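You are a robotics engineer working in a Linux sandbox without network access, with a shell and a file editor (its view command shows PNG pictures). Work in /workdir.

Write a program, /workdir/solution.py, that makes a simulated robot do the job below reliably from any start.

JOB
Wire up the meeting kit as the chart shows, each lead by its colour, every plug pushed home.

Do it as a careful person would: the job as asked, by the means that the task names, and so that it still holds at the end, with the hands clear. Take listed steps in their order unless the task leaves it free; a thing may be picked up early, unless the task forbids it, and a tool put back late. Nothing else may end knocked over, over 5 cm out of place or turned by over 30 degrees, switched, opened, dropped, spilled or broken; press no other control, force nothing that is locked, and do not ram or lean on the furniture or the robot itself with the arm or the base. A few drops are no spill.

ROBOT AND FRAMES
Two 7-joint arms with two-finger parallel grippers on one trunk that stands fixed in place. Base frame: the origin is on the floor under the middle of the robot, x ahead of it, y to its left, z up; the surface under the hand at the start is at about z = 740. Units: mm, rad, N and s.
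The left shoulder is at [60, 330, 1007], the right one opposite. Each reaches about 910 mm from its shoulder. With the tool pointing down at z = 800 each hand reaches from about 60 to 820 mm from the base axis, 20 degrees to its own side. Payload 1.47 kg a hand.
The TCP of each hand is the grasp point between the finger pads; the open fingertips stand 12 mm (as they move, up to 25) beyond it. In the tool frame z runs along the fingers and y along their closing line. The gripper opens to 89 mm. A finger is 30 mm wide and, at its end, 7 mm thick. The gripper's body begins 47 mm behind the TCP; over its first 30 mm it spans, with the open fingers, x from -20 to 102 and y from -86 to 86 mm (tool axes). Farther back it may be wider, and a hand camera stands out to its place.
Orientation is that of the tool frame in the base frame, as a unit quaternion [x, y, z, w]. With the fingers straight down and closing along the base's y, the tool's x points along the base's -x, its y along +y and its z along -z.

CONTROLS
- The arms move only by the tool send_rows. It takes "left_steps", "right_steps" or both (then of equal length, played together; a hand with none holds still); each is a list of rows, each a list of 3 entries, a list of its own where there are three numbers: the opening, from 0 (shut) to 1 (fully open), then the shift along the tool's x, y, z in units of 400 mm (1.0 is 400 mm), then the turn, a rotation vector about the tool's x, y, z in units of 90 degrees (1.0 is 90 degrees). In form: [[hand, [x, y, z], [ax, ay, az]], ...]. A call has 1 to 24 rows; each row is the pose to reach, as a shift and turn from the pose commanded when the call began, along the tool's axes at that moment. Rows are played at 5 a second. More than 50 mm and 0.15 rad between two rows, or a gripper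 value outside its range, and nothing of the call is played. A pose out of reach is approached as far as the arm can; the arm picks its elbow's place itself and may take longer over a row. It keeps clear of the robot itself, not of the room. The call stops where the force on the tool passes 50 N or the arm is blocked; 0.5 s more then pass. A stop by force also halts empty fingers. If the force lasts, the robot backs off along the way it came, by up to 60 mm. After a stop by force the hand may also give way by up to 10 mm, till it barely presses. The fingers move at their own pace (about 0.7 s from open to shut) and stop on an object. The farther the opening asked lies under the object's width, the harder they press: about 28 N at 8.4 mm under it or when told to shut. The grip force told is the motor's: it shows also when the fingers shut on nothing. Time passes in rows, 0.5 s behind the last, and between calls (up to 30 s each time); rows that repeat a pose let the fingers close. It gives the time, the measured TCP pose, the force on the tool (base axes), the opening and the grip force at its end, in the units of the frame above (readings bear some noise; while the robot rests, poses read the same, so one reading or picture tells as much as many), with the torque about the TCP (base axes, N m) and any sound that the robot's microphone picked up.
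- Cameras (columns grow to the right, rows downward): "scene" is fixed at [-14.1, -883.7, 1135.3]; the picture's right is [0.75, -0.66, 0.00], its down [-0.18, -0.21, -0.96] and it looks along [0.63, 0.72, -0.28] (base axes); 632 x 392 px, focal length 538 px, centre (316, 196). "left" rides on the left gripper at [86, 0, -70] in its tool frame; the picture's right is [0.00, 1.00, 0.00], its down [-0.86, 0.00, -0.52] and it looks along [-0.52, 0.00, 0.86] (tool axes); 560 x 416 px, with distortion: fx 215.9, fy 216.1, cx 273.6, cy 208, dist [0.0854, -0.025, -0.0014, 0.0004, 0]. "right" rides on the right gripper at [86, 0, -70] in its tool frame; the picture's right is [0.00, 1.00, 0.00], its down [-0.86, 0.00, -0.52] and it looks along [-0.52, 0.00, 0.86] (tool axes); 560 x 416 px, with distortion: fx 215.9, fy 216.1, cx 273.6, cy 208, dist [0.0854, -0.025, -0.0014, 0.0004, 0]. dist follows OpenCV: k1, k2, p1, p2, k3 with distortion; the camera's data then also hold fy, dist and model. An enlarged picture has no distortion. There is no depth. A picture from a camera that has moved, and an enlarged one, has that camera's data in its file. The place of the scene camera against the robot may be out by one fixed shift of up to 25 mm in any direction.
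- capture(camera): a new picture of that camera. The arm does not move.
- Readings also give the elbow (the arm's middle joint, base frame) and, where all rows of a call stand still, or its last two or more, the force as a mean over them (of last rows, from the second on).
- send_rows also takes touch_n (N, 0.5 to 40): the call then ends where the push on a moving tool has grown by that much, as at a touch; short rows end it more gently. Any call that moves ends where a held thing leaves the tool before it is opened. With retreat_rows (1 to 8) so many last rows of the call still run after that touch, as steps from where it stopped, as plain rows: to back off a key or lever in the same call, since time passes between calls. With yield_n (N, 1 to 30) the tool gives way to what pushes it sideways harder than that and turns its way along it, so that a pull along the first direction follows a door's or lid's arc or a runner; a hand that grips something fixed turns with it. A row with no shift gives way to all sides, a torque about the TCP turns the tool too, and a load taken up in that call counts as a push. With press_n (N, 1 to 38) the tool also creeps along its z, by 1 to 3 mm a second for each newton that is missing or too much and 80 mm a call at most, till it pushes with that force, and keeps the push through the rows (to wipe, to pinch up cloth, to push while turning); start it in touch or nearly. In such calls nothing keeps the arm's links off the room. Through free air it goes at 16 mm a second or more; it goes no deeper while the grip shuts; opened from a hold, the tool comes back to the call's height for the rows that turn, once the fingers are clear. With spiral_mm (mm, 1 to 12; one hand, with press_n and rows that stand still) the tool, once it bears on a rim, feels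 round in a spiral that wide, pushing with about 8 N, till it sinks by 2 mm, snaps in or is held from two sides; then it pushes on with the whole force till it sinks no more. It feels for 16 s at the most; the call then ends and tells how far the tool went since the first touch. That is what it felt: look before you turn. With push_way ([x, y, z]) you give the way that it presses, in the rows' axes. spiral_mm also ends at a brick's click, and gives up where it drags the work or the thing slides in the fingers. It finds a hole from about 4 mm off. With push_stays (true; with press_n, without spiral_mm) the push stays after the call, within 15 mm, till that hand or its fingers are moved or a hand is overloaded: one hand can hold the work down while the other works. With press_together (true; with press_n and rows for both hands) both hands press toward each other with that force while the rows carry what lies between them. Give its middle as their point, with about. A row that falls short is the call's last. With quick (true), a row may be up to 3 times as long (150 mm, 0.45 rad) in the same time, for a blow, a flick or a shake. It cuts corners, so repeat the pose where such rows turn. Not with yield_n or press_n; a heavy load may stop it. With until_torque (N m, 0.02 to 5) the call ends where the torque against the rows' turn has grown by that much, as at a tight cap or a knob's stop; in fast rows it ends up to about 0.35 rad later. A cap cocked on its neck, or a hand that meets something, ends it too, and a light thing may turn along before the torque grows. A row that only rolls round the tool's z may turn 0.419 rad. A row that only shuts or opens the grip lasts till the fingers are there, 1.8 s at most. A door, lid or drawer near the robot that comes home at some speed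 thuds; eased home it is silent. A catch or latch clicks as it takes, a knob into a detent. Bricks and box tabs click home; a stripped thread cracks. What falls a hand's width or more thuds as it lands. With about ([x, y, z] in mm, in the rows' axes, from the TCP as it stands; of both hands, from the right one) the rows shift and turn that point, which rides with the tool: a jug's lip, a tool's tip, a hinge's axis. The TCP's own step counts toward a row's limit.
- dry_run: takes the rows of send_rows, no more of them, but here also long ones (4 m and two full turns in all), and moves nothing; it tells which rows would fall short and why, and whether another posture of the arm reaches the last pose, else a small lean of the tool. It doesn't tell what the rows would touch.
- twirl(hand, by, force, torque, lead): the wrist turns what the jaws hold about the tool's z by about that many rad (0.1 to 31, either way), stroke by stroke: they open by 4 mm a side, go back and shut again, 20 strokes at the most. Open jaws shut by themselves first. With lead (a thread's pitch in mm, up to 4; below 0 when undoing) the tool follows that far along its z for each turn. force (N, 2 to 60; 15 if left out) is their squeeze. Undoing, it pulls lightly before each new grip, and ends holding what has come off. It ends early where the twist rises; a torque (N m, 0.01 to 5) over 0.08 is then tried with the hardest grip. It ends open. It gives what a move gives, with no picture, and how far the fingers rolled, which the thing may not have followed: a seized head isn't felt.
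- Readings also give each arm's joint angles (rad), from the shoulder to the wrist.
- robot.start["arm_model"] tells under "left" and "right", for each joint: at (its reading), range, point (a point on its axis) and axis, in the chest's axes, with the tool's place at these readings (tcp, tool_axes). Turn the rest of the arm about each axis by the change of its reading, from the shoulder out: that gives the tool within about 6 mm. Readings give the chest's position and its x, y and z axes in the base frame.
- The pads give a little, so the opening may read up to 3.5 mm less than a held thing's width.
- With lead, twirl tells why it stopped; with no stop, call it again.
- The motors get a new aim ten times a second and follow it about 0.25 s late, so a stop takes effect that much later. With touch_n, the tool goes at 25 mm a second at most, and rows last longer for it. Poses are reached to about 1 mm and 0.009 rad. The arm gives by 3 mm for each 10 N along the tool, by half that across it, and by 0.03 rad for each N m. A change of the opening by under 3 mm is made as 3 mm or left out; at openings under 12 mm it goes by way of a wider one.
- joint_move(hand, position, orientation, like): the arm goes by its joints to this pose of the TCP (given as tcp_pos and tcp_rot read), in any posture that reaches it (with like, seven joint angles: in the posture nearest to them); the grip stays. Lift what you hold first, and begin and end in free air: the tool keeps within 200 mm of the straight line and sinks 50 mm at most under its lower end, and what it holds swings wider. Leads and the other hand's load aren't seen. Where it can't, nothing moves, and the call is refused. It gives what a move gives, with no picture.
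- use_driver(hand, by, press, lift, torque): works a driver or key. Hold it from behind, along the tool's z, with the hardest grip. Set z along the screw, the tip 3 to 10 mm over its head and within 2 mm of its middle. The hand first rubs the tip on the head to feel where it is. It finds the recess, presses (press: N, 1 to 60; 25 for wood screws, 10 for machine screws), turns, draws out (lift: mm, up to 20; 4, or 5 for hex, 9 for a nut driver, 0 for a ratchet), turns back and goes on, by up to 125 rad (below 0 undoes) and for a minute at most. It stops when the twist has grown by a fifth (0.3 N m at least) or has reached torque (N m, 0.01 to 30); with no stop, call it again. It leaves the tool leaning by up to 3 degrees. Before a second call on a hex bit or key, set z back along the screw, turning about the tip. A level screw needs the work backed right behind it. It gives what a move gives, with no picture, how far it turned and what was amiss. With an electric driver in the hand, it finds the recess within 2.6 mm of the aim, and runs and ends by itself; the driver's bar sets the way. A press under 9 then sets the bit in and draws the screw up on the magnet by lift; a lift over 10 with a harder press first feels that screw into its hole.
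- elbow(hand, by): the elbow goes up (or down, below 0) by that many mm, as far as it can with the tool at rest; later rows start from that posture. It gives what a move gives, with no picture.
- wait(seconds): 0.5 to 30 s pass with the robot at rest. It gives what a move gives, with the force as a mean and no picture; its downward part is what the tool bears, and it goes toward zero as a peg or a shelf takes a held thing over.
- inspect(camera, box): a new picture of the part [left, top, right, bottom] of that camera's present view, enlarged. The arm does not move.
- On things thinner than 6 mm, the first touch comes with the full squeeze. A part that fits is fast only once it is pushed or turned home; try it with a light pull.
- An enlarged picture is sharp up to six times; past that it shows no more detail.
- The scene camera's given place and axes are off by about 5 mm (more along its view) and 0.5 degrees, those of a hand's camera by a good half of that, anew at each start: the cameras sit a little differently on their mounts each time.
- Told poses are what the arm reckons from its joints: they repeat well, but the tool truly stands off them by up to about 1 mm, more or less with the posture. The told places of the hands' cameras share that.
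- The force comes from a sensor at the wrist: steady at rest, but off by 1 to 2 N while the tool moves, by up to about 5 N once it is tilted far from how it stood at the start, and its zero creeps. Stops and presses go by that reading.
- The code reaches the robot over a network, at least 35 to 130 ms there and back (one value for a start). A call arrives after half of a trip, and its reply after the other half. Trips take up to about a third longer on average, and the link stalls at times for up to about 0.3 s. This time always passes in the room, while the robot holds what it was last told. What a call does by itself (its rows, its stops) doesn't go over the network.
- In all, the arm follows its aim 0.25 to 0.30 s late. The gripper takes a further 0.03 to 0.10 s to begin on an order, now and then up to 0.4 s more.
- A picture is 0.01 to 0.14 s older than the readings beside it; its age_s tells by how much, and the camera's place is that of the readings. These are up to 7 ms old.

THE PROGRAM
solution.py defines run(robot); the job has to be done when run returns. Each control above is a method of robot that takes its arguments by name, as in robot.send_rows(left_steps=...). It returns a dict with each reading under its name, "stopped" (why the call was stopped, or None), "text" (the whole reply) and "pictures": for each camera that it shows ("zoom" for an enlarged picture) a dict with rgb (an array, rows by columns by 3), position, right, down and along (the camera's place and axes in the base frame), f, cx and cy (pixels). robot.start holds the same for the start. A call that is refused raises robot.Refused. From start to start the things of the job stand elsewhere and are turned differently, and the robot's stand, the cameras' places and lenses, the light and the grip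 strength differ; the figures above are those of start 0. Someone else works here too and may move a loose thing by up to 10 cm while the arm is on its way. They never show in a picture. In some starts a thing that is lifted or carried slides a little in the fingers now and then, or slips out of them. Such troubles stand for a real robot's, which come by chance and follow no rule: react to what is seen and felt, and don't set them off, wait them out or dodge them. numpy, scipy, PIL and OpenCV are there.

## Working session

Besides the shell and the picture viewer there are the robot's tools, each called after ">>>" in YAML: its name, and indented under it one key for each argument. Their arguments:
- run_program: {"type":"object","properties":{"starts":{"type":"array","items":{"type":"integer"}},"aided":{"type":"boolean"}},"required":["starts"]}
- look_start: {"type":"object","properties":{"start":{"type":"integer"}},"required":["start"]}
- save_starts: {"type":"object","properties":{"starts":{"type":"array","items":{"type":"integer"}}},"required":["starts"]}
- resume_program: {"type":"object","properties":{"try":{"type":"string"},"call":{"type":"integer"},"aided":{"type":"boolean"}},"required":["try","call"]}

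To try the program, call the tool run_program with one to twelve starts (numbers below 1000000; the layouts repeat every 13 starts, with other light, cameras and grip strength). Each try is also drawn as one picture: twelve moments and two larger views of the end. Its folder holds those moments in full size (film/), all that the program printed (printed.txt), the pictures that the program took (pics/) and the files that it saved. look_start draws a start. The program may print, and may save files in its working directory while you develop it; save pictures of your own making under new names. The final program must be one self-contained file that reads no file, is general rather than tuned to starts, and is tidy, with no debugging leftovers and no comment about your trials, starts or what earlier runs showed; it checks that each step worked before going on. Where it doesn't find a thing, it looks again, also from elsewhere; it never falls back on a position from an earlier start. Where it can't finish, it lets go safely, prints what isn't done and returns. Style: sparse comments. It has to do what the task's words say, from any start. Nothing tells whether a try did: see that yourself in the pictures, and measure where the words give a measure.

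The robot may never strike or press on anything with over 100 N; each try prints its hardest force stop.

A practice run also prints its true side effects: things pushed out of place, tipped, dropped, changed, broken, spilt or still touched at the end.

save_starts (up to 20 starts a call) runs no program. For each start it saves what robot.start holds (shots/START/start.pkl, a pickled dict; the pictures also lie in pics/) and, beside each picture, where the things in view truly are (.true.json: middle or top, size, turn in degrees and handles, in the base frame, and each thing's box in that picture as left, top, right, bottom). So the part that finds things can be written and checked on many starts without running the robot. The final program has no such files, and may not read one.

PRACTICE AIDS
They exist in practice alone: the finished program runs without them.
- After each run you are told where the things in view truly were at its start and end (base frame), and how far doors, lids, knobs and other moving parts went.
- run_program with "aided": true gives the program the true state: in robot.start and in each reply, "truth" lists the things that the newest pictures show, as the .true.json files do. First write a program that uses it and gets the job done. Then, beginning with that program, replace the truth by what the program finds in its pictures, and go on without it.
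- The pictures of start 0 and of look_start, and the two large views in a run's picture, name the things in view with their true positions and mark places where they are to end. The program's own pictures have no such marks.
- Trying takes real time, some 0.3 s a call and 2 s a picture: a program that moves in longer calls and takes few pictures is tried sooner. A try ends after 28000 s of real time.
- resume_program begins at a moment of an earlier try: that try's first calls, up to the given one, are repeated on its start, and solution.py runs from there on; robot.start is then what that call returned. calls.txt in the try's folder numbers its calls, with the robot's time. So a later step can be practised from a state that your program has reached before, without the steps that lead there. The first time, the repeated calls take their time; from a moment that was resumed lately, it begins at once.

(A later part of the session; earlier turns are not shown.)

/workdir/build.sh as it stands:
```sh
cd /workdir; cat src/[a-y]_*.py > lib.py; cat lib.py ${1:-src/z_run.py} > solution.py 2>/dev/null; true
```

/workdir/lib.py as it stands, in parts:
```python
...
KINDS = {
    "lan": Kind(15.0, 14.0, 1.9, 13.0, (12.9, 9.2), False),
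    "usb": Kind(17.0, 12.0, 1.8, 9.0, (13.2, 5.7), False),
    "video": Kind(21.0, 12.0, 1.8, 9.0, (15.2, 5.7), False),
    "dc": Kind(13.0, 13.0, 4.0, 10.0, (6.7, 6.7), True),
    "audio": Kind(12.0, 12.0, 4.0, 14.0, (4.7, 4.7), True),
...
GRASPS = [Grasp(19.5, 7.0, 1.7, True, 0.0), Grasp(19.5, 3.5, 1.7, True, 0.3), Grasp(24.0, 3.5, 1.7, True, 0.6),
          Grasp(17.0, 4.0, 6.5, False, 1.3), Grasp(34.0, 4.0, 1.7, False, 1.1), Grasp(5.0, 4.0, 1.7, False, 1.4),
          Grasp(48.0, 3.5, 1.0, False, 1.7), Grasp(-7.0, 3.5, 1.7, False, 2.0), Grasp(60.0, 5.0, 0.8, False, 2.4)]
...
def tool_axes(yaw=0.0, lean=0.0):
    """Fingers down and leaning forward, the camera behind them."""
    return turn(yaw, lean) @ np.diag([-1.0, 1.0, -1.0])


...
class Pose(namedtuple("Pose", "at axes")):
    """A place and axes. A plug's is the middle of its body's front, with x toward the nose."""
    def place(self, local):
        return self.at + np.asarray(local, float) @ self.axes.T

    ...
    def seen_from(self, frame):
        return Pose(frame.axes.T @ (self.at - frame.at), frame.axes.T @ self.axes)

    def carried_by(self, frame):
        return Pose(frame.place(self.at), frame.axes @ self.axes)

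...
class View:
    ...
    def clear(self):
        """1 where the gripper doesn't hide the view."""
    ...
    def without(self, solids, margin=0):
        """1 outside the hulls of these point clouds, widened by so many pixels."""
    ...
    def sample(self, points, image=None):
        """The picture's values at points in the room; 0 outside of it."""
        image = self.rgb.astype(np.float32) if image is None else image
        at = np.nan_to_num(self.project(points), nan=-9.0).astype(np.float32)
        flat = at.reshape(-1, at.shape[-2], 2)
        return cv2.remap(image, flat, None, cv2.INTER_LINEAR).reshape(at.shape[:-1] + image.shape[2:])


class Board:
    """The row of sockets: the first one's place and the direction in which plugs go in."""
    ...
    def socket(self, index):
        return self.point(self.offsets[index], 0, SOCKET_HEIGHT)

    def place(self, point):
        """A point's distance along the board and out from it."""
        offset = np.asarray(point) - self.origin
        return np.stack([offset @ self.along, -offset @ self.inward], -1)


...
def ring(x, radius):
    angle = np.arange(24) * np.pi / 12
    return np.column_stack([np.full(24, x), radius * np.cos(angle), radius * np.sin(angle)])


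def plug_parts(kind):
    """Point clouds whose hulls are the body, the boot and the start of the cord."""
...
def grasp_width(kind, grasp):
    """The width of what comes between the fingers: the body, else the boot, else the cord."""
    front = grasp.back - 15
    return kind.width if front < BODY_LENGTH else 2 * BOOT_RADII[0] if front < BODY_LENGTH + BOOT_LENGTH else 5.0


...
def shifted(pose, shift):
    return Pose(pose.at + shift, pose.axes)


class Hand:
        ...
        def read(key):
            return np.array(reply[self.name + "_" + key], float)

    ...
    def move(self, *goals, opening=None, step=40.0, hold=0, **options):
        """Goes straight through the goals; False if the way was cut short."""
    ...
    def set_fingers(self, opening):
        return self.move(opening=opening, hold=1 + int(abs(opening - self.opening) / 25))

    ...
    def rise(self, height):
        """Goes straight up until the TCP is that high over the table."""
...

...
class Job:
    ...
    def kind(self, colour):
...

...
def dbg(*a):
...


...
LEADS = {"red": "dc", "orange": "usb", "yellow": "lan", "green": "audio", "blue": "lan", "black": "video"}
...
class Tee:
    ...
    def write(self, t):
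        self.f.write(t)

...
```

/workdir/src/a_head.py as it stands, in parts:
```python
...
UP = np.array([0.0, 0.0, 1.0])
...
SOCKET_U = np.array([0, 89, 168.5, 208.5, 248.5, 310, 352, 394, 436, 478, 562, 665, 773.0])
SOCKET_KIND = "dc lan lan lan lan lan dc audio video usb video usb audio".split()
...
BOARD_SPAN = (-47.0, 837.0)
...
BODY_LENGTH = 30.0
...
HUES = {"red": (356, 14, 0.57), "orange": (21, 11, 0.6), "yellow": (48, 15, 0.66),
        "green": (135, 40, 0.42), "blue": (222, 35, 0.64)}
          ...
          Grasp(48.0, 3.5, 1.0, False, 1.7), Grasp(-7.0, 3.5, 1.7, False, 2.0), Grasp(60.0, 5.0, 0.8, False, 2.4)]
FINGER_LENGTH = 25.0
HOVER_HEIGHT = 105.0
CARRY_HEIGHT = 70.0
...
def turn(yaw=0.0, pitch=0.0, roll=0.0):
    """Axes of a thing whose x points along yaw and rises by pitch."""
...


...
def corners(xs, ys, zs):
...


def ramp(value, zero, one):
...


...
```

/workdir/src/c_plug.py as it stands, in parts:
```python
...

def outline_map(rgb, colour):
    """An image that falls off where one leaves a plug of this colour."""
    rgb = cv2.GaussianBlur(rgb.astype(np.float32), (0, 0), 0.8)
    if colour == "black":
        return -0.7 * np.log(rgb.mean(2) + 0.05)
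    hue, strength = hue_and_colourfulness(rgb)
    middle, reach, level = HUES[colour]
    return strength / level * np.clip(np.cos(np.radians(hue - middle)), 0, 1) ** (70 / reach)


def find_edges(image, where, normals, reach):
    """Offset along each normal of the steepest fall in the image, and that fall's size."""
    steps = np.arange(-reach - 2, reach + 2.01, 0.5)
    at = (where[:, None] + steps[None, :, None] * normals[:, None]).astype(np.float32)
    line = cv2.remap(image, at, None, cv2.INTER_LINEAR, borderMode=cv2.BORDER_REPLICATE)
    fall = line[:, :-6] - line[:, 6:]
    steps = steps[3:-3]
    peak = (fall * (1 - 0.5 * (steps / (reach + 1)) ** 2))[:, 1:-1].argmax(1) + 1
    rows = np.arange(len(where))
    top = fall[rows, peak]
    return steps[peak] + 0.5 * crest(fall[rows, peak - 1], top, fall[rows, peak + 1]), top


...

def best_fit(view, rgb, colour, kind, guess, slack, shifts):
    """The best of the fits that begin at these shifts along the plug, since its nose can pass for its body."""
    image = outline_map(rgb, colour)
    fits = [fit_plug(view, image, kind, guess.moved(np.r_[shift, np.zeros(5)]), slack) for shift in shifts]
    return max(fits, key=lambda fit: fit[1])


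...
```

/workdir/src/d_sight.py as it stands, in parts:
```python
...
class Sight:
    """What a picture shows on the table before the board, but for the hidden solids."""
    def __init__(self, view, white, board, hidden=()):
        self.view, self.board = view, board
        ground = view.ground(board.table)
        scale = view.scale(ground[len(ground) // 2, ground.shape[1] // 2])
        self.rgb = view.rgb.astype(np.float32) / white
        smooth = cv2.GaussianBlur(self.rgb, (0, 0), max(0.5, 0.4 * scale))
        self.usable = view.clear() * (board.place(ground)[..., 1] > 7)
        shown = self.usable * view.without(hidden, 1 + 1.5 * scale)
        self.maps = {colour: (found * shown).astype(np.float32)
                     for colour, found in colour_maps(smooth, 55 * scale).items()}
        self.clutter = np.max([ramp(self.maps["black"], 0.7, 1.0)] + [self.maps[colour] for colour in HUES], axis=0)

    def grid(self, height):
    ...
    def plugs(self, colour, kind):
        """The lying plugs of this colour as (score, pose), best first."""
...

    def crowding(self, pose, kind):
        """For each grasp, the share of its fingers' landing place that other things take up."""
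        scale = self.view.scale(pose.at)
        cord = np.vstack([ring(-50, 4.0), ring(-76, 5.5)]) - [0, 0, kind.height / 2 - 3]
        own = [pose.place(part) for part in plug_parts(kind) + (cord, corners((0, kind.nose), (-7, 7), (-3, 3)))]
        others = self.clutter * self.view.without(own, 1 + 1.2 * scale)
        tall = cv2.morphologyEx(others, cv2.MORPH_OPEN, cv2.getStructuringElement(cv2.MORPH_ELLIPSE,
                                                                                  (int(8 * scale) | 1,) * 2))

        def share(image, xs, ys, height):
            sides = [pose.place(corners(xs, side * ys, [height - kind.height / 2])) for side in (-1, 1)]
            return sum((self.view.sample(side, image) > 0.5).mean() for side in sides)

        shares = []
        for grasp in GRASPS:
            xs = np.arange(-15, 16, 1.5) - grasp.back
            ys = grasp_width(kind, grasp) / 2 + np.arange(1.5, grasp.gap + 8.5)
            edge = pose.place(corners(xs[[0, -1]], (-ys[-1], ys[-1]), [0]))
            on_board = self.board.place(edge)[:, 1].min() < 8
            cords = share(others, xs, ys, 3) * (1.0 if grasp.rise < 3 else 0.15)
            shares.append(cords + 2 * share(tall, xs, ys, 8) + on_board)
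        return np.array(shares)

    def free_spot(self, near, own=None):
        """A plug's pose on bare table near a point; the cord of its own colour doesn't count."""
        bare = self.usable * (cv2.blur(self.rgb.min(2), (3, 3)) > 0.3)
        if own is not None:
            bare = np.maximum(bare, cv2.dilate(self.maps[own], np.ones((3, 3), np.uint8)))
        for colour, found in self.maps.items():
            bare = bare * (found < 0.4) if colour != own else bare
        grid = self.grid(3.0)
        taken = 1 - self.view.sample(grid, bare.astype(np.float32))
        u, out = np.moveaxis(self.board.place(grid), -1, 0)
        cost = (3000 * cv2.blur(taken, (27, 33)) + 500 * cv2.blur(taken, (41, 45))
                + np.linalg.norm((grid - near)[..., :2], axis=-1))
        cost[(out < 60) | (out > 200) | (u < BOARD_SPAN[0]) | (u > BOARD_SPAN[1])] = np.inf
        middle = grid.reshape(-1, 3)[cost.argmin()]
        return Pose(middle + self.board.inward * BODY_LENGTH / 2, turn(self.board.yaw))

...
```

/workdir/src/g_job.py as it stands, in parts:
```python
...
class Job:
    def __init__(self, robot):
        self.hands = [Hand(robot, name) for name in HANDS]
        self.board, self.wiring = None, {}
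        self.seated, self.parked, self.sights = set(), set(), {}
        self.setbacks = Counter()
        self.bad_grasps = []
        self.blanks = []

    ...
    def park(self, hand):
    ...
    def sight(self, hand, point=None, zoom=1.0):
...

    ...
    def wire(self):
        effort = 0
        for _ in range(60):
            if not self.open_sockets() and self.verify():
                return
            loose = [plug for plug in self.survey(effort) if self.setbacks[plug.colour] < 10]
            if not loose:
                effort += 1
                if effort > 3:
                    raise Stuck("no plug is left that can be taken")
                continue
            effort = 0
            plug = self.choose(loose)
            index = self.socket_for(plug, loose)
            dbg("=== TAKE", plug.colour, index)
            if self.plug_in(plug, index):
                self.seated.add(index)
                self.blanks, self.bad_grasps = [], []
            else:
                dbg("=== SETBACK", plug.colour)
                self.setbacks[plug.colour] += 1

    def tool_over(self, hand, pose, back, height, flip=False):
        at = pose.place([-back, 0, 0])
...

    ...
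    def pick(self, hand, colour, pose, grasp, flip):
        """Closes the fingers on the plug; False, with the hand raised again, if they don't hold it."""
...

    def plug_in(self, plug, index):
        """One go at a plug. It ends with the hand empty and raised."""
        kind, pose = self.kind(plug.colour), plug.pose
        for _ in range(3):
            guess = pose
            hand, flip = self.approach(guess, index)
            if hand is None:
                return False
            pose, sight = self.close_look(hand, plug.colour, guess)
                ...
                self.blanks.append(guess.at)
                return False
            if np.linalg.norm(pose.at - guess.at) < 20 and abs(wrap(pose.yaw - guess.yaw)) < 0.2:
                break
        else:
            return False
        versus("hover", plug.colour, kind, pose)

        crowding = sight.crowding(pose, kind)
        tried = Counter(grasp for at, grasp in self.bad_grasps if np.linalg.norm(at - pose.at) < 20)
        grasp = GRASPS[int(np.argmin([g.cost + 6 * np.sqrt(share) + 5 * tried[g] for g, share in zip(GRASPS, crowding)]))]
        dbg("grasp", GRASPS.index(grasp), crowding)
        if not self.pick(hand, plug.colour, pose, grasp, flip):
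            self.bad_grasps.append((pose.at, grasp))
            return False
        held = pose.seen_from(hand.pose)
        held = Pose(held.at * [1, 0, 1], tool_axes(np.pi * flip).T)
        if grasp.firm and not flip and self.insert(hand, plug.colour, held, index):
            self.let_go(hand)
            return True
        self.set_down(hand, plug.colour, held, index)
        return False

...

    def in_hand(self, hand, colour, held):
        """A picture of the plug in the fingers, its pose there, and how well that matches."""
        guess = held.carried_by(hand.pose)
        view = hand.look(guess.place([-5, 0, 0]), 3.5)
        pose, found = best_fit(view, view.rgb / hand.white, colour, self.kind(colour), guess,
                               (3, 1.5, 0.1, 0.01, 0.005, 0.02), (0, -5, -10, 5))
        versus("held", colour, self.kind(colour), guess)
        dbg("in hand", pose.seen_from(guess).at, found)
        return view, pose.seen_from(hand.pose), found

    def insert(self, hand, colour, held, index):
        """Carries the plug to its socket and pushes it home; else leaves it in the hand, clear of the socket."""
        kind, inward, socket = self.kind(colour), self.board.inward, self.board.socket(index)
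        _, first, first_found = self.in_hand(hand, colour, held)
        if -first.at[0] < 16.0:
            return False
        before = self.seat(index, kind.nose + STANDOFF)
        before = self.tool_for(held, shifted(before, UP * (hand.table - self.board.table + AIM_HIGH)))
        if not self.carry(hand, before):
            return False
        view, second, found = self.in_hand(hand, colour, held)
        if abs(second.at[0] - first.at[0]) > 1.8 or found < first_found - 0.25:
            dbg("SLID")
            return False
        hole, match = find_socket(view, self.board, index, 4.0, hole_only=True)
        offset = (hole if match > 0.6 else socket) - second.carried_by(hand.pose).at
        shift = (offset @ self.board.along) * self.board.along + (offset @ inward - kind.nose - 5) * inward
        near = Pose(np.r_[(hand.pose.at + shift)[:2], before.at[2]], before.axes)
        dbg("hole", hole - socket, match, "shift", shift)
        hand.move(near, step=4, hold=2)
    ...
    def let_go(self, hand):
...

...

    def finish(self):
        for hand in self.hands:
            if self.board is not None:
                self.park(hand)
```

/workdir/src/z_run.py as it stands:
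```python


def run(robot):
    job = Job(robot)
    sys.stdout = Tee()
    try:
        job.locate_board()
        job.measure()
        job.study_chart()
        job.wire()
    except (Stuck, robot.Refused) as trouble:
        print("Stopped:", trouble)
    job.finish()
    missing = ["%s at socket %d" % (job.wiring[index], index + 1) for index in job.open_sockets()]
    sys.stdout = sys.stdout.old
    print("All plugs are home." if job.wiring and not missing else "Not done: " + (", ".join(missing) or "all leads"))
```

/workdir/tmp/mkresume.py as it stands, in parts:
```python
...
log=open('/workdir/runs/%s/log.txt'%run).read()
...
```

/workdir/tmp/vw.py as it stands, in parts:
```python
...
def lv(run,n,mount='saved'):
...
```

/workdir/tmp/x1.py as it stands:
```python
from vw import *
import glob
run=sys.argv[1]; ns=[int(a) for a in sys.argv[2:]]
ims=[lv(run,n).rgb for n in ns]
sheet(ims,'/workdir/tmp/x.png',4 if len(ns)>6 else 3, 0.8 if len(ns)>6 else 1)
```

View /workdir/tmp/x.png

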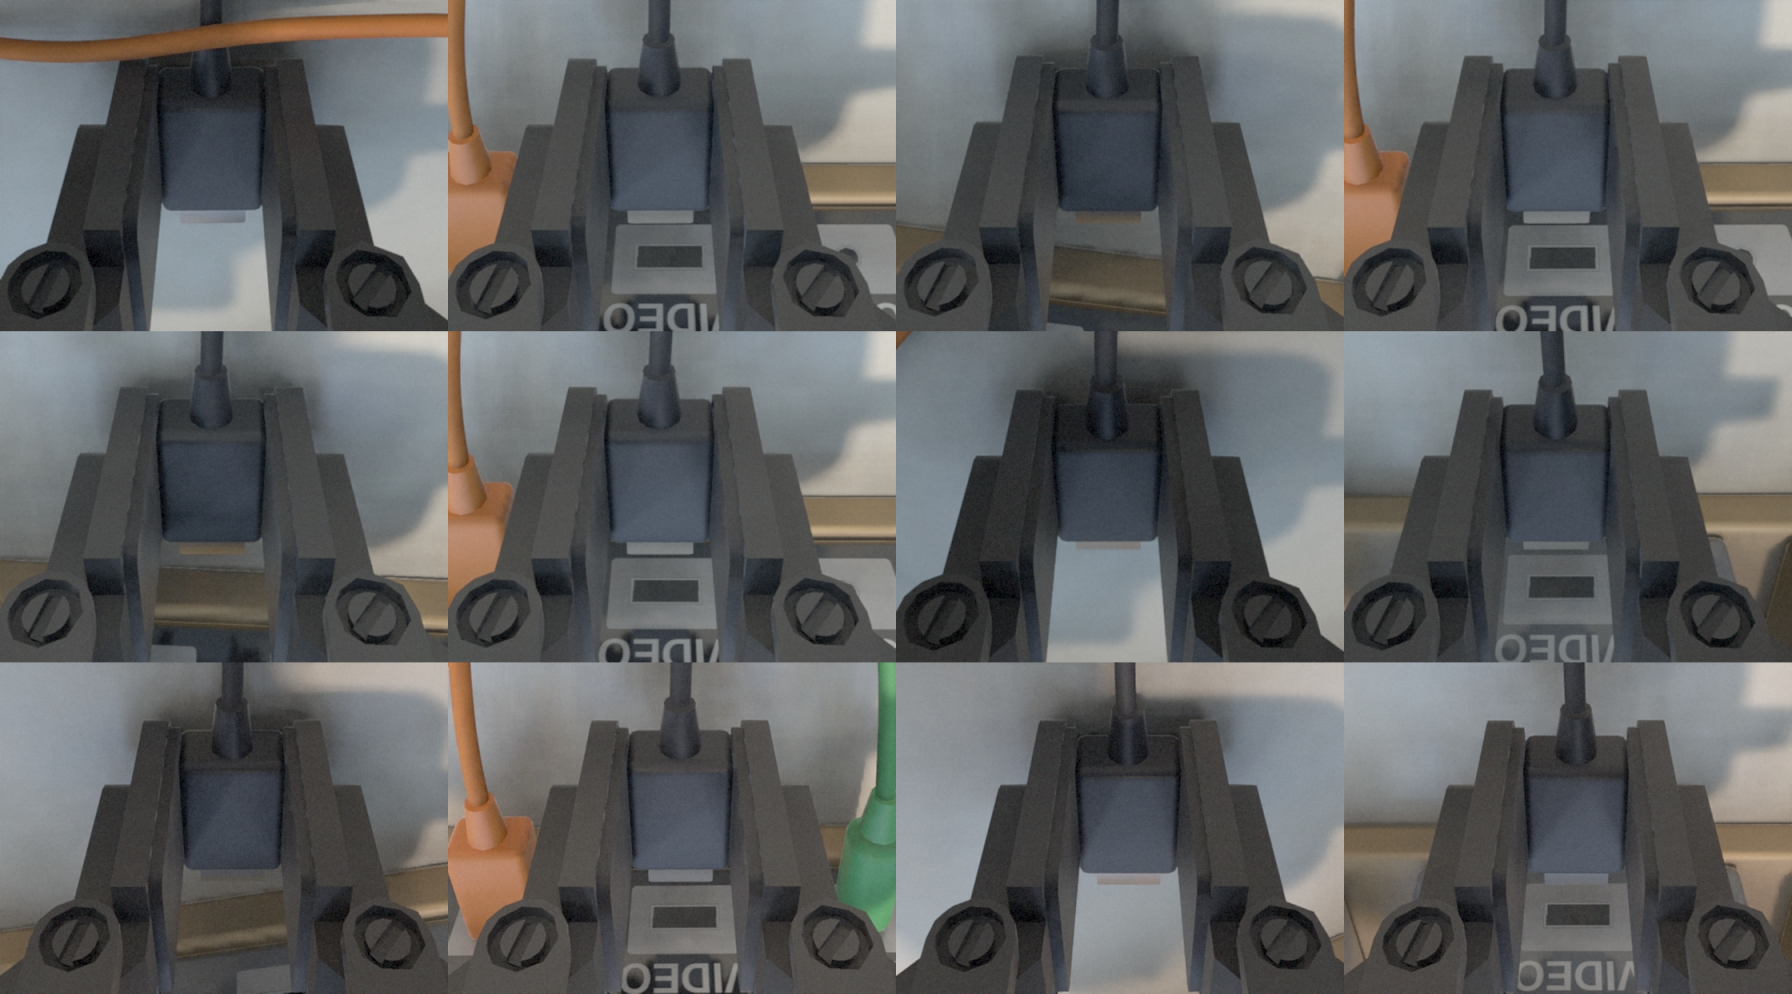

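```bash
cd /workdir && python3 - <<'E'
import re
p='src/c_plug.py'; s=open(p).read()
s=s.replace('''def outline_map(rgb, colour):
    """An image that falls off where one leaves a plug of this colour."""
    rgb = cv2.GaussianBlur(rgb.astype(np.float32), (0, 0), 0.8)
    if colour == "black":
        return -0.7 * np.log(rgb.mean(2) + 0.05)
''','''def outline_map(view, rgb, colour):
    """An image that falls off where one leaves a plug of this colour; the fingers are too like the black one."""
    rgb = cv2.GaussianBlur(rgb.astype(np.float32), (0, 0), 0.8)
    if colour == "black":
        return np.where(view.clear() > 0, -0.7 * np.log(rgb.mean(2) + 0.05), np.nan).astype(np.float32)
''')
s=s.replace("fall = line[:, :-6] - line[:, 6:]","fall = np.nan_to_num(line[:, :-6] - line[:, 6:])")
s=s.replace("image = outline_map(rgb, colour)","image = outline_map(view, rgb, colour)")
s=s.replace("found\n\n\n\ndef best_fit","found\n\n\ndef best_fit")
open(p,'w').write(s)
E
bash build.sh; cat > tmp/t_hand.py <<'E'
from vw import *
import re
for run in sys.argv[1:]:
    L=open('/workdir/runs/%s/log.txt'%run).read().splitlines()
    for i,l in enumerate(L):
        w=l.split()
        if l.startswith('=== TAKE'): colour=w[2]; first=None
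        if w and w[0]=='pic': pic=int(w[1])
        if w and w[0]=='grasp': g=GRASPS[int(w[1])]
        if l.startswith('in hand') and colour=='black':
            v=lv(run,pic); kind=KINDS[LEADS[colour]]
            held=Pose(np.array([-g.back,0,26.7-kind.height/2]),tool_axes().T)
            guess=(first or held).carried_by(v.tool)
            out=[]
            for slack in ((3,1.5,0.1,0.01,0.005,0.02),(3,1.5,0.1,0.005,0.005,0.005)):
                pose,found=best_fit(v,v.rgb/v.white,colour,kind,guess,slack,(0,) if first else (0,-5,-10,5))
                out.append((pose.seen_from(held.carried_by(v.tool)).at[:2].round(2),round(found,2)))
            print(run,pic,v.hand,colour,l[8:],out)
            first=pose.seen_from(v.tool)
E
cd tmp; python3 t_hand.py 010_start1 010_start2 010_start3 010_start4; for r in 1 2 3 4; do grep -h "^in hand\|TAKE" ../runs/010_start$r/log.txt | awk '/TAKE/{printf "\n%s ",$3} /in hand/{gsub(/[\[\]]/," "); printf "%s ",$4}' | tr '\n' ';'; echo; done
```

```text
010_start1 25 right black [-0.85 -0.28 -0.01] 0.561 [(array([-0.61, -0.15]), 0.26), (array([-0.61, -0.18]), 0.28)]
010_start1 26 right black [-0.6   0.35 -0.01] 0.626 [(array([-0.27, -0.06]), 0.32), (array([-0.27, -0.05]), 0.32)]
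010_start1 30 right black [ 0.47 -0.37  0.  ] 0.575 [(array([ 0.35, -0.88]), 0.25), (array([ 0.35, -0.87]), 0.25)]
010_start1 31 right black [ 1.05 -0.07 -0.02] 0.604 [(array([ 0.8 , -0.07]), 0.3), (array([0.8, 0.1]), 0.3)]
010_start2 26 right black [-1.05 -1.19  0.  ] 0.645 [(array([-1.66, -2.05]), 0.46), (array([-1.66, -2.16]), 0.46)]
010_start2 27 right black [ 3.41 -1.61 -0.  ] 0.528 [(array([-0.92, -2.02]), 0.26), (array([-1.86, -2.02]), 0.31)]
010_start2 58 right black [-1.28 -0.94 -0.01] 0.551 [(array([-1.17, -1.72]), 0.34), (array([-1.16, -1.81]), 0.34)]
010_start2 59 right black [ 4.23 -1.4  -0.01] 0.57 [(array([-0.11, -1.53]), 0.25), (array([-0.11, -1.45]), 0.23)]
010_start2 73 right black [-1.4  -0.96 -0.01] 0.542 [(array([-1.01, -1.75]), 0.31), (array([-1.01, -1.8 ]), 0.31)]
010_start2 74 right black [ 3.95 -1.85 -0.01] 0.542 [(array([-0.55, -1.87]), 0.3), (array([-0.55, -1.84]), 0.29)]
010_start2 78 right black [-0.48 -1.26 -0.  ] 0.561 [(array([-0.53, -2.07]), 0.39), (array([-0.53, -2.07]), 0.39)]
010_start2 79 right black [ 0.14 -1.07 -0.01] 0.607 [(array([-0.47, -1.91]), 0.3), (array([-0.47, -1.91]), 0.32)]
010_start2 86 right black [ 1.62 -1.16 -0.02] 0.766 [(array([-1.28, -1.51]), 0.36), (array([-1.29, -1.56]), 0.36)]
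010_start2 87 right black [ 3.32 -0.73 -0.  ] 0.589 [(array([-1.29, -1.56]), 0.19), (array([-1.29, -1.57]), 0.2)]
010_start3 58 right black [-1.66 -0.32  0.  ] 0.561 [(array([-2.97, -1.07]), 0.25), (array([-2.98, -1.18]), 0.25)]
010_start3 59 right black [-1.05 -0.45 -0.  ] 0.607 [(array([-1.89, -1.16]), 0.19), (array([-1.9 , -1.22]), 0.19)]
010_start3 73 right black [-1.    0.59  0.01] 0.673 [(array([-0.71, -0.1 ]), 0.32), (array([-0.71, -0.08]), 0.33)]
010_start3 74 right black [-0.77 -0.09 -0.  ] 0.523 [(array([-0.52, -0.49]), 0.25), (array([-0.52, -0.5 ]), 0.26)]
010_start4 40 right black [ 0.19  0.25 -0.  ] 0.692 [(array([-0.31, -0.28]), 0.24), (array([-0.31, -0.27]), 0.24)]
010_start4 41 right black [-0.51 -0.35 -0.02] 0.654 [(array([-0.98, -0.14]), 0.32), (array([-0.97, -0.11]), 0.32)]
010_start4 58 right black [ 0.42 -0.56 -0.01] 0.636 [(array([ 0.61, -0.54]), 0.29), (array([ 0.61, -0.58]), 0.29)]
010_start4 59 right black [-0.13 -0.58 -0.02] 0.607 [(array([ 0.02, -0.39]), 0.31), (array([ 0.02, -0.35]), 0.32)]
;green -0.4 0.39 ;orange 0.18 0.13 ;black -0.28 0.35 ;black -0.37 -0.07 ;yellow 1.46 0.54 ;red 0.47 0.21 ;orange 0.26 0.55 ;green -0.02 -0.03 ;red -0.32 0.49 ;blue 1.02 0.56 ;blue ;yellow 1.54 0.02 ;blue 0.52 0.59 
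;yellow -1.7 -1.51 ;orange -0.9 -0.95 ;black -1.19 -1.61 ;yellow -1.13 -0.94 ;blue -1.32 -0.86 ;blue -1.28 -1.33 ;red -0.59 -1.87 ;red -1.4 -0.98 ;black -0.94 -1.4 ;orange -1.04 -1.48 ;green -1.68 -0.79 ;black -0.96 -1.85 ;black -1.26 -1.07 ;black ;black -1.16 -0.73 ;green -0.61 -0.9 
;yellow -1.16 -0.61 ;blue -1.56 -1.22 ;red -1.06 -0.98 ;green -1.42 -1.12 ;orange 0.31 -0.66 ;black ;blue ;yellow -1.59 -0.61 ;red -1.02 -1.4 ;black -0.32 -0.45 ;orange 0.13 -0.96 ;green 0.25 -0.12 ;black 0.59 -0.09 ;blue ;blue -1.29 -1.32 
;yellow 0.19 0.38 ;green -0.09 -0.08 ;blue 0.43 0.63 ;red 0.09 0.76 ;green 0.22 -0.11 ;black 0.25 -0.35 ;orange -0.16 -0.35 ;black ;orange 0.85 -0.35 ;black -0.56 -0.58 ;blue ;yellow ;blue ;yellow ;red 0.44 0.1 ;blue ;yellow ;blue ;yellow ;blue ;yellow ;blue ;yellow ;blue ;yellow ;blue ;yellow ;blue ;yellow ;blue ;yellow 
```

```bash
cd /workdir/tmp; cat > x3.py <<'E'
from vw import *
np.set_printoptions(precision=4)
for n in (35,36,65,66,68,69):
  try:
    v=lv('010_start1',n); p=v.picture
    print(n,v.hand,{k:p[k] for k in p if k!='rgb'}); 
    c=Pose(np.array(p['position']),np.array([p['right'],p['down'],p['along']]).T).seen_from(v.tool); print(c.at,c.axes[:,2],c.axes[:,0])
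  except Exception as e: print(e)
E
python3 x3.py; grep -n "TAKE yellow" -A22 ../runs/010_start1/log.txt | grep "pic\|in hand\|TRUTH\|hole"
```

```text
35 left {'position': array([410.8, 128. , 836.5]), 'right': array([0.2786, 0.9604, 0.0026]), 'down': array([ 0.82  , -0.2393,  0.5198]), 'along': array([ 0.4999, -0.1428, -0.8543]), 'f': 764.3, 'cx': 282.1, 'cy': -20.1, 'age_s': 0.02}
[ 85.4581  -0.1078 -69.4454] [-0.5184  0.0015  0.8552] [ 0.0026  1.     -0.0003]
36 left {'position': array([468.6, 136. , 858.9]), 'right': array([-0.0017,  1.    ,  0.    ]), 'down': array([0.8562, 0.0015, 0.5167]), 'along': array([ 0.5167,  0.001 , -0.8562]), 'f': 764.3, 'cx': 282.1, 'cy': -20.1, 'age_s': 0.037}
[ 85.4396  -0.3    -69.7293] [-0.5184  0.001   0.8552] [0.0017 1.     0.    ]
65 left {'position': array([ 366.1,  278.6, 1069.6]), 'right': array([-0.1477,  0.9891, -0.0033]), 'down': array([0.843 , 0.1277, 0.5225]), 'along': array([ 0.5172,  0.0744, -0.8526]), 'f': 215.9, 'cx': 273.6, 'cy': 208.0, 'fy': 216.1, 'dist': array([ 0.0854, -0.025 , -0.0014,  0.0004,  0.    ]), 'model': 'radial', 'age_s': 0.017}
[ 85.2975  -0.4159 -69.5567] [-0.5159  0.0022  0.8566] [ 0.0021  1.0001 -0.0013]
66 right {'position': array([ 363.2, -275.1, 1070.6]), 'right': array([ 0.1501,  0.9887, -0.0031]), 'down': array([ 0.845 , -0.1266,  0.5195]), 'along': array([ 0.5132, -0.0805, -0.8544]), 'f': 215.9, 'cx': 273.6, 'cy': 208.0, 'fy': 216.1, 'dist': array([ 0.0854, -0.025 , -0.0014,  0.0004,  0.    ]), 'model': 'radial', 'age_s': 0.04}
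[ 87.1288   1.4058 -70.5219] [-0.5144 -0.0011  0.8575] [0.0035 1.     0.0035]
68 left {'position': array([452.6, 268.8, 836.9]), 'right': array([0.3318, 0.9433, 0.0037]), 'down': array([ 0.8073, -0.2861,  0.5162]), 'along': array([ 0.488 , -0.1682, -0.8565]), 'f': 764.3, 'cx': 282.1, 'cy': -18.2, 'age_s': 0.029}
[ 85.2489   0.0901 -69.5426] [-0.5167  0.0005  0.8562] [0.0013 1.     0.0002]
69 left {'position': array([469.7, 214.5, 858.5]), 'right': array([0.002 , 1.    , 0.0048]), 'down': array([ 0.8562, -0.0043,  0.5167]), 'along': array([ 0.5167,  0.0031, -0.8562]), 'f': 764.3, 'cx': 282.1, 'cy': -18.2, 'age_s': 0.026}
[ 85.3358  -0.7246 -69.334 ] [-0.5184  0.      0.8552] [0.002  1.     0.0012]
194-   pic 34 left 649
196-   TRUTH hover yellow est-true [ 2.07 -0.76  0.15] yaw -0.244 tilt 90 [740.0, 754.0]
202-   pic 35 left 764
203-   TRUTH held yellow est-true [ 1.13 -1.55  0.13] yaw -0.325 tilt 90 [740.0, 754.0]
204-in hand [-0.93  1.46 -0.  ] 0.736
207-   pic 36 left 764
208-   TRUTH held yellow est-true [ 1.2  -1.7  -0.09] yaw 0.0 tilt 90 [762.0, 776.0]
209-in hand [-0.46  0.54 -0.  ] 0.736
210-hole [-0.   -0.08  0.09] 0.919 shift [ 9.22 -1.3   0.  ]
448-   pic 67 left 654
450-   TRUTH hover yellow est-true [1.56 0.57 0.15] yaw -0.306 tilt 90 [740.0, 754.0]
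456-   pic 68 left 764
457-   TRUTH held yellow est-true [ 1.61 -1.3   0.16] yaw -0.452 tilt 90 [740.0, 754.0]
458-in hand [-0.35  1.54 -0.01] 0.745
460-   pic 69 left 764
461-   TRUTH held yellow est-true [ 0.79 -0.6  -0.14] yaw -0.229 tilt 90 [762.0, 776.0]
462-in hand [-0.13  0.02 -0.  ] 0.689
463-hole [-0.   -0.01  0.2 ] 0.928 shift [ 8.54 -0.66  0.  ]
```

```bash
cd /workdir && python3 - <<'E'
p='src/d_sight.py'; s=open(p).read()
s=s.replace('''        self.clutter = np.max([ramp(self.maps["black"], 0.7, 1.0)] + [self.maps[colour] for colour in HUES], axis=0)
''','''        under = 1 - view.without([solid * [1, 1, 0] + (board.table + 6) * UP for solid in hidden])
        self.clutter = np.max([under, ramp(self.maps["black"], 0.7, 1.0)] + [self.maps[c] for c in HUES], axis=0)
''')
a=s.index('    def crowding('); b=s.index('    def free_spot(')
s=s[:a]+'''    def obstacles(self, pose, kind):
        """Masks of all that lies about a plug, and of what among it is thicker than a cord."""
        scale = self.view.scale(pose.at)
        cord = np.vstack([ring(-50, 4.0), ring(-76, 5.5)]) - [0, 0, kind.height / 2 - 3]
        own = [pose.place(part) for part in plug_parts(kind) + (cord, corners((0, kind.nose), (-7, 7), (-3, 3)))]
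        others = (self.clutter * self.view.without(own, 1 + 1.2 * scale) > 0.5).astype(np.float32)
        disc = cv2.getStructuringElement(cv2.MORPH_ELLIPSE, (int(8 * scale) | 1,) * 2)
        return others, cv2.morphologyEx(others, cv2.MORPH_OPEN, disc)

    def crowding(self, pose, kind):
        """For each grasp, the share of its fingers' landing place that other things take up."""
        others, tall = self.obstacles(pose, kind)

        def share(image, xs, ys, height):
            sides = [pose.place(corners(xs, side * ys, [height - kind.height / 2])) for side in (-1, 1)]
            return sum((self.view.sample(side, image) > 0.5).mean() for side in sides)

        shares = []
        for grasp in GRASPS:
            xs = np.arange(-15, 16, 1.5) - grasp.back
            ys = grasp_width(kind, grasp) / 2 + np.arange(1.5, grasp.gap + 8.5)
            edge = pose.place(corners(xs[[0, -1]], (-ys[-1], ys[-1]), [0]))
            on_board = self.board.place(edge)[:, 1].min() < 8
            cords = share(others, xs, ys, 3) * (1.0 if grasp.rise < 3 else 0.15)
            shares.append(cords + 2 * share(tall, xs, ys, 8) + on_board)
        return np.array(shares)

    def covered(self, pose, kind, colour):
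        """The share of a plug's top that other leads lie on."""
        top = pose.place(corners(np.arange(-28, -1, 1.5), np.linspace(-4, 4, 5), [kind.height / 2 + 2]))
        others = np.max([found for other, found in self.maps.items() if other != colour], axis=0)
        return float((self.view.sample(top, others) > 0.7).mean())

    def way_out(self, pose, kind):
        """The shift over the table that takes a plug into the open and runs into least on the way."""
        others, tall = self.obstacles(pose, kind)
        side, low = kind.width / 2, 5 - kind.height / 2
        body = pose.place(corners(np.arange(-38, kind.nose, 3), np.linspace(-side, side, 5), [low]))
        room = pose.place(corners(np.arange(-38, kind.nose, 3), np.arange(-side - 18, side + 19, 2), [low]))

        def cost(shift):
            swept = body + shift * np.linspace(0.2, 1, 5)[:, None, None]
            u, out = self.board.place(body + shift).T
            astray = max(0, 35 - out.min(), out.max() - 240, BOARD_SPAN[0] - 60 - u.min(), u.max() - BOARD_SPAN[1] - 60)
            return (sum(self.view.sample(points, others + 2 * tall).mean() for points in (swept, room + shift))
                    + np.linalg.norm(shift) / 1000 + astray / 50)

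        return min((far * turn(yaw)[:, 0] for far in (28, 40, 55) for yaw in np.arange(24) * np.pi / 12), key=cost)

'''+s[b:]
open(p,'w').write(s)

p='src/a_head.py'; s=open(p).read()
s=s.replace('''FINGER_LENGTH = 25.0
''','''SLIDE_COST = 1.2
FINGER_LENGTH = 25.0
''')
open(p,'w').write(s)

p='src/g_job.py'; s=open(p).read()
s=s.replace('''    def plug_in(self, plug, index):''','''    def slide(self, hand, colour, pose, shift, flip):
        """Rests the shut fingertips on a plug that has no room beside it, and draws it over the table."""
        kind = self.kind(colour)
        aside = 2.0 * np.sign(shift @ pose.axes[:, 1]) * pose.axes[:, 1]
        top = self.tool_over(hand, shifted(pose, aside), BODY_LENGTH / 2, FINGER_LENGTH + kind.height, flip)
        hand.move(shifted(top, 45 * UP), opening=0, step=15, hold=3)
        if not hand.move(shifted(top, -5 * UP), step=4, touch_n=3) and hand.pose.at[2] < top.at[2] + 6:
            hand.move(shifted(hand.aim, -1.2 * UP), hold=2)
            hand.move(shifted(hand.aim, shift), step=4, touch_n=8)
        hand.rise(HOVER_HEIGHT)
        hand.set_fingers(24)

    def plug_in(self, plug, index):''')
a=s.index('        crowding = sight.crowding(pose, kind)\n        tried'); b=s.index('        if not self.pick(')
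s=s[:a]+'''        tried = Counter(grasp for at, grasp in self.tried if np.linalg.norm(at - pose.at) < 20)
        costs = {grasp: grasp.cost + 6 * np.sqrt(share) for grasp, share in zip(GRASPS, sight.crowding(pose, kind))}
        costs[None] = SLIDE_COST + 6 * np.sqrt(sight.covered(pose, kind, plug.colour))
        grasp = min(costs, key=lambda grasp: costs[grasp] + 3 * tried[grasp])
        self.tried.append((pose.at, grasp))
        dbg("grasp", GRASPS.index(grasp) if grasp else "S", np.array(list(costs.values())))
        if grasp is None:
            dbg("slide", plug.sight.way_out(pose, kind))
            self.slide(hand, plug.colour, pose, plug.sight.way_out(pose, kind), flip)
            return False
'''+s[b:]
s=s.replace('''flip):
            self.bad_grasps.append((pose.at, grasp))
''','''flip):
''')
s=s.replace("self.bad_grasps = []\n        self.blanks = []","self.tried, self.blanks = [], []").replace("self.blanks, self.bad_grasps = [], []","self.tried, self.blanks = [], []")
s=s.replace('''    def in_hand(self, hand, colour, held):''','''    def in_hand(self, hand, colour, held, shifts=(0,)):''')
s=s.replace('''(3, 1.5, 0.1, 0.01, 0.005, 0.02), (0, -5, -10, 5))''','''(3, 1.5, 0.1, 0.01, 0.005, 0.01), shifts)''')
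s=s.replace("_, first, first_found = self.in_hand(hand, colour, held)","_, first, first_found = self.in_hand(hand, colour, held, (0, -5, -10, 5))")
s=s.replace("view, second, found = self.in_hand(hand, colour, held)","view, second, found = self.in_hand(hand, colour, first)")
s=s.replace("or found < first_found - 0.25:","or found < 0.45 * first_found:")
a=s.index('    def finish(self):')
s=s[:a]+'''    def finish(self):
        """Leaves both hands empty and clear of the kit."""
        for hand in self.hands:
            try:
                if hand.grip == 0 and hand.opening > 2:
                    low = np.r_[hand.aim.at[:2], hand.table + FINGER_LENGTH + 2]
                    hand.move(Pose(low, hand.aim.axes), step=5, touch_n=4)
                    self.let_go(hand)
                if self.board is not None:
                    self.park(hand)
            except (Stuck, hand.robot.Refused) as trouble:
                print("Not parked:", trouble)
'''
open(p,'w').write(s)
E
grep -n bad_grasps src/*; cat > tmp/b2.py <<'E'
def body(job, robot):
    job.wire()
    job.finish()
E
python3 tmp/mkresume.py 010_start4 "[2,12,5,6,7,8,9,11,10]" tmp/b2.py; cd tmp; cat > x4.py <<'E'
from vw import *
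import re
run='010_start4'
x=np.array([float(a) for a in re.findall(r'^calib .*\[(.*?)\]$',open('/workdir/runs/%s/log.txt'%run).read(),re.M)[-1].split()])
board=Board([x[0],x[1],768.4],x[2]/1000,SOCKET_U+x[15:])
for n in (60,77):
  v=lv(run,n)
  hid=[Pose(board.socket(i),turn(board.yaw)).place(np.vstack(plug_parts(KINDS[SOCKET_KIND[i]])[:2])) for i in [2,12,5,6,7,8,9,11,10]+[0]*(n>70)]
  S=Sight(v,v.white,board,hid)
  for c in('blue','yellow'):
    k=KINDS[LEADS[c]]
    for sc,p in S.plugs(c,k)[:1]:
        print(n,c,sc,S.way_out(p,k),S.covered(p,k,c),S.crowding(p,k))
E
python3 x4.py
```

```text
60 blue 1.0248994827270508 [ 0. 28.  0.] 0.0 [1.64 1.6  2.03 0.89 2.76 0.36 1.64 0.   0.68]
60 yellow 1.0656976699829102 [-14.   -24.25   0.  ] 0.0 [1.27 1.29 0.96 1.01 0.28 2.25 0.13 1.85 0.06]
77 blue 1.1009024381637573 [-24.25  14.     0.  ] 0.0 [1.44 1.39 1.82 0.79 2.65 0.25 1.98 0.78 0.96]
77 yellow 1.130983591079712 [-14.   -24.25   0.  ] 0.0 [1.08 1.13 0.81 0.89 0.28 2.1  0.31 2.15 0.22]
```

>>> resume_program:
  try: "010_start4"
  call: 272
  aided: true

```text
start 4: the program ran to its end; ended at 657 s after 138 calls; force stops 1, the hardest at 59 N; side effects: none; picture: runs/012_start4/film.png
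truly, at the start (base frame, mm): red lead middle [389.0, 200.0, 734.0]; red plug middle [502.0, 391.0, 746.0], turned -87.0 degrees; red plug middle [520.0, 21.0, 746.0], turned -88.0 degrees; blue lead middle [469.0, 220.0, 743.0]; blue plug middle [587.0, 328.0, 747.0], turned -100.0 degrees; blue plug middle [541.0, 77.0, 747.0], turned -100.0 degrees; yellow lead middle [498.0, 175.0, 742.0]; yellow plug middle [547.0, 259.0, 747.0], turned -77.0 degrees; yellow plug middle [580.0, 123.0, 747.0], turned -77.0 degrees; green lead middle [425.0, -247.0, 742.0]; green plug middle [590.0, -88.0, 746.0], turned -98.0 degrees; green plug middle [512.0, -450.0, 746.0], turned -100.0 degrees; orange lead middle [431.0, -189.0, 745.0]; orange plug middle [476.0, -30.0, 746.0], turned -68.0 degrees; orange plug middle [561.0, -290.0, 746.0], turned -77.0 degrees; black lead middle [519.0, -250.0, 742.0]
truly, at the end (base frame, mm): red lead middle [504.0, 172.0, 749.0]; red plug middle [635.0, 355.0, 768.0], turned -90.0 degrees; red plug middle [635.0, 2.0, 768.0], turned -90.0 degrees; blue lead middle [526.0, 102.0, 752.0]; blue plug middle [636.0, 146.0, 768.0], turned -90.0 degrees; blue plug middle [636.0, 44.0, 768.0], turned -90.0 degrees; yellow lead middle [561.0, 225.0, 761.0]; yellow plug middle [636.0, 265.0, 768.0], turned -90.0 degrees; yellow plug middle [636.0, 186.0, 768.0], turned -90.0 degrees; green lead middle [512.0, -233.0, 749.0]; green plug middle [637.0, -40.0, 768.0], turned -90.0 degrees; green plug middle [637.0, -420.0, 768.0], turned -90.0 degrees; orange lead middle [530.0, -217.0, 754.0]; orange plug middle [634.0, -124.0, 768.0], turned -91.0 degrees; orange plug middle [634.0, -312.0, 769.0], turned -90.0 degrees; black lead middle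 [566.0, -145.0, 760.0]
   left 0.0 [ 398.6  234.7 1085.9] F [0. 0. 0.] o 88.8 j7 -2.751 el 389.1  
   right 0.0 [ 432.7 -164.1 1032. ] F [0. 0. 0.] o 88.8 j7 -2.449 el -417.8
```

```bash
cd /workdir; bash tmp/sm.sh 012_start4 | cut -c1-250; grep -n -B6 -A5 "stopped" runs/012_start4/log.txt | cut -c1-330 | head -90
```

```text
## 012_start4

 441.4 blue 3 L p3 c1.18/0.9 gS slide [ 0. 28.  0.] STOP SETBACK
 458.1 yellow 1 L p6 c1.23/1.0 gS slide [-14.   -24.25   0.  ] STOP STOP SETBACK
 474.8 blue 3 L p9 c1.21/0.98 gS slide [ 7.25 27.05  0.  ] STOP STOP SETBACK
 491.6 blue 3 L p12 c1.23/1.0 g1 w-0.2 h-1.01/0.66 h-2.1/0.61 SLID set down 14.8 SETBACK
 525.6 yellow 1 L p17 c1.25/1.0 g0 w-0.2 h-1.31/0.75 h-1.15/0.69 o(0.69,-0.52,0.94) <snap -9.1>
 559.9 red 0 L p22 c1.21/0.98 g0 w0.2 h-1.58/0.59 h-0.07/0.64 o(-0.1,-0.72,0.91) <snap -9.4>
 603.5 blue 3 L p27 c1.15/1.0 g0 w-0.2 h-0.92/0.75 h0.85/0.63 o(-0.76,-0.8,0.94) <snap -9.2>
 v0:0.01/0.93 v1:-0.19/0.97 v2:0.42/0.93 v3:0./1.0 v5:-0.26/0.98 v6:-0.39/1.0 v7:0.36/1.0 v8:-0.48/0.54 v9:0.04/0.93 v10:0.8/0.70 v11:1.06/0.98 v12:0.95/0.83 end 657.2
12-   pic 3 left 649
13-close 1.184 0.9 [-4.38  0.76 -0.08] 0.035 0.003
14-   TRUTH hover blue est-true [-0.27  0.05  0.94] yaw -0.494 tilt 90 [740.0, 754.0]
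15-grasp S [ 8.22  8.48  9.67  7.68 11.24  6.02  9.96  2.39  7.7   1.2 ]
16-slide [ 0. 28.  0.]
17-   left 446.3 [584.3 331.5 824.8] F [-0.1 -0.3  0.1] o 0.0 j7 -2.878 el 355.9  
18:   left 449.7 [585.  331.  778.9] F [ 0.4 -0.4  0.5] o 0.0 j7 -2.85 el 360.0  stopped in row 13 (left hand): the force on the tool changed by as much as was asked; the commanded pose now lies on the row's line, as far along as the tool got
19-   left 451.0 [585.  331.1 778.8] F [-0.5 -0.5  2.6] o 0.0 j7 -2.848 el 360.0  
20-   left 453.1 [585.  359.  779.3] F [-0.2 -2.   3.1] o 0.0 j7 -2.906 el 368.9  
21-   left 454.6 [584.3 358.8 845.6] F [ 0.2 -0.6  0. ] o 0.0 j7 -2.939 el 362.1  
22-   left 455.7 [585.  358.9 846.1] F [ 0.1 -0.4  0. ] o 24.0 j7 -2.939 el 362.1  
23-=== SETBACK blue
--
32-   pic 6 left 654
33-close 1.231 1.0 [-0.24  0.31 -0.07] -0.041 0.005
34-   TRUTH hover yellow est-true [-1.27  1.19  0.94] yaw 0.14 tilt 90 [740.0, 754.0]
35-grasp S [1.64 1.83 2.23 1.85 3.3  2.44 4.2  2.   5.05 1.2 ]
36-slide [-14.   -24.25   0.  ]
37-   left 463.1 [571.5 310.1 824.5] F [-0.1 -0.3  0.1] o 0.0 j7 -2.873 el 359.8  
38:   left 466.5 [571.4 310.5 778.8] F [ 0.  -0.4  0.6] o 0.0 j7 -2.831 el 366.0  stopped in row 13 (left hand): the force on the tool changed by as much as was asked; the commanded pose now lies on the row's line, as far along as the tool got
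39-   left 467.8 [571.3 310.4 778.8] F [-0.9 -0.5  2.8] o 0.0 j7 -2.831 el 366.0  
40:   left 469.6 [563.8 294.8 779. ] F [-0.3 -1.7 -0.4] o 0.0 j7 -2.8 el 361.0  stopped in row 6 (left hand): the force on the tool passed its limit at 59 N (the readings are from after the stop); the commanded pose is now the measured one
41-   left 471.1 [563.  296.1 845.9] F [-0.1 -0.3  0. ] o 0.0 j7 -2.864 el 353.1  
42-   left 472.3 [563.2 296.1 845.8] F [-0.1 -0.4 -0.1] o 24.0 j7 -2.864 el 353.1  
43-=== SETBACK yellow
44-   left 474.8 [ 499.4  291.1 1000.1] F [ 0.  -0.4  0.1] o 24.0 j7 -2.801 el 361.0  
45-   pic 7 left 216
--
52-   pic 9 left 649
53-close 1.216 0.982 [-0.55  0.19 -0.09] -0.004 0.002
54-   TRUTH hover blue est-true [ 0.28 -0.08  0.94] yaw -0.737 tilt 90 [740.0, 754.0]
55-grasp S [ 5.49  5.83  7.36  4.77 10.    2.77 11.13  2.   10.16  1.2 ]
56-slide [ 7.25 27.05  0.  ]
57-   left 479.5 [579.6 366.8 825. ] F [-0.1 -0.5  0.2] o 0.0 j7 -2.557 el 341.2  
58:   left 483.0 [579.9 367.  778.8] F [ 0.  -0.3  0.5] o 0.0 j7 -2.552 el 344.0  stopped in row 13 (left hand): the force on the tool changed by as much as was asked; the commanded pose now lies on the row's line, as far along as the tool got
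59-   left 484.3 [580.2 367.  778.7] F [-0.1 -0.4  2.5] o 0.0 j7 -2.552 el 344.0  
60:   left 486.6 [586.6 392.2 779. ] F [0.3 0.8 2.7] o 0.0 j7 -2.599 el 352.1  stopped in row 7 (left hand): the force on the tool changed by as much as was asked; the commanded pose now lies on the row's line, as far along as the tool got
61-   left 488.1 [586.  390.8 844.8] F [ 0.  -0.5  0.3] o 0.0 j7 -2.597 el 348.8  
62-   left 489.4 [586.1 391.1 844.2] F [-0.1 -0.4  0.1] o 24.0 j7 -2.599 el 348.8  
63-=== SETBACK blue
64-   left 491.6 [ 499.4  290.6 1000.5] F [-0.1 -0.6  0. ] o 24.0 j7 -2.806 el 362.0  
65-   pic 10 left 216
```

```bash
cd /workdir/tmp; python3 x1.py 012_start4 3 6 7 9 10 12 13 14; grep -n "in hand" -B2 -A1 ../runs/012_start4/log.txt | cut -c1-200 | head -20
```

```text
80-   pic 13 left 764
81-   TRUTH held blue est-true [ 0.64 -0.41  1.  ] yaw 0.453 tilt 90 [740.0, 754.0]
82:in hand [-1.01  0.81  0.  ] 0.66
83-   left 506.1 [588.5 303.1 810.5] F [-0.1 -0.3 -0.1] o 14.8 j7 -2.553 el 331.1  
--
86-   pic 14 left 764
87-   TRUTH held blue est-true [-0.49  0.44  1.33] yaw -0.269 tilt 90 [762.0, 776.0]
88:in hand [-2.1  -0.33 -0.01] 0.613
89-SLID
--
112-   pic 18 left 764
113-   TRUTH held yellow est-true [0.1  0.45 0.93] yaw 0.237 tilt 90 [740.0, 754.0]
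114:in hand [-1.31 -0.17 -0.  ] 0.752
115-   left 540.5 [598.8 273.7 810.6] F [ 0.1 -0.3 -0.1] o 14.8 j7 -2.833 el 348.8  
--
117-   pic 19 left 764
118-   TRUTH held yellow est-true [-1.13  0.18  1.26] yaw -0.517 tilt 90 [762.0, 776.0]
119:in hand [-1.15  0.33 -0.01] 0.698
120-hole [ 0.    0.69 -0.52] 0.941 shift [11.28  0.14  0.  ]
--
```

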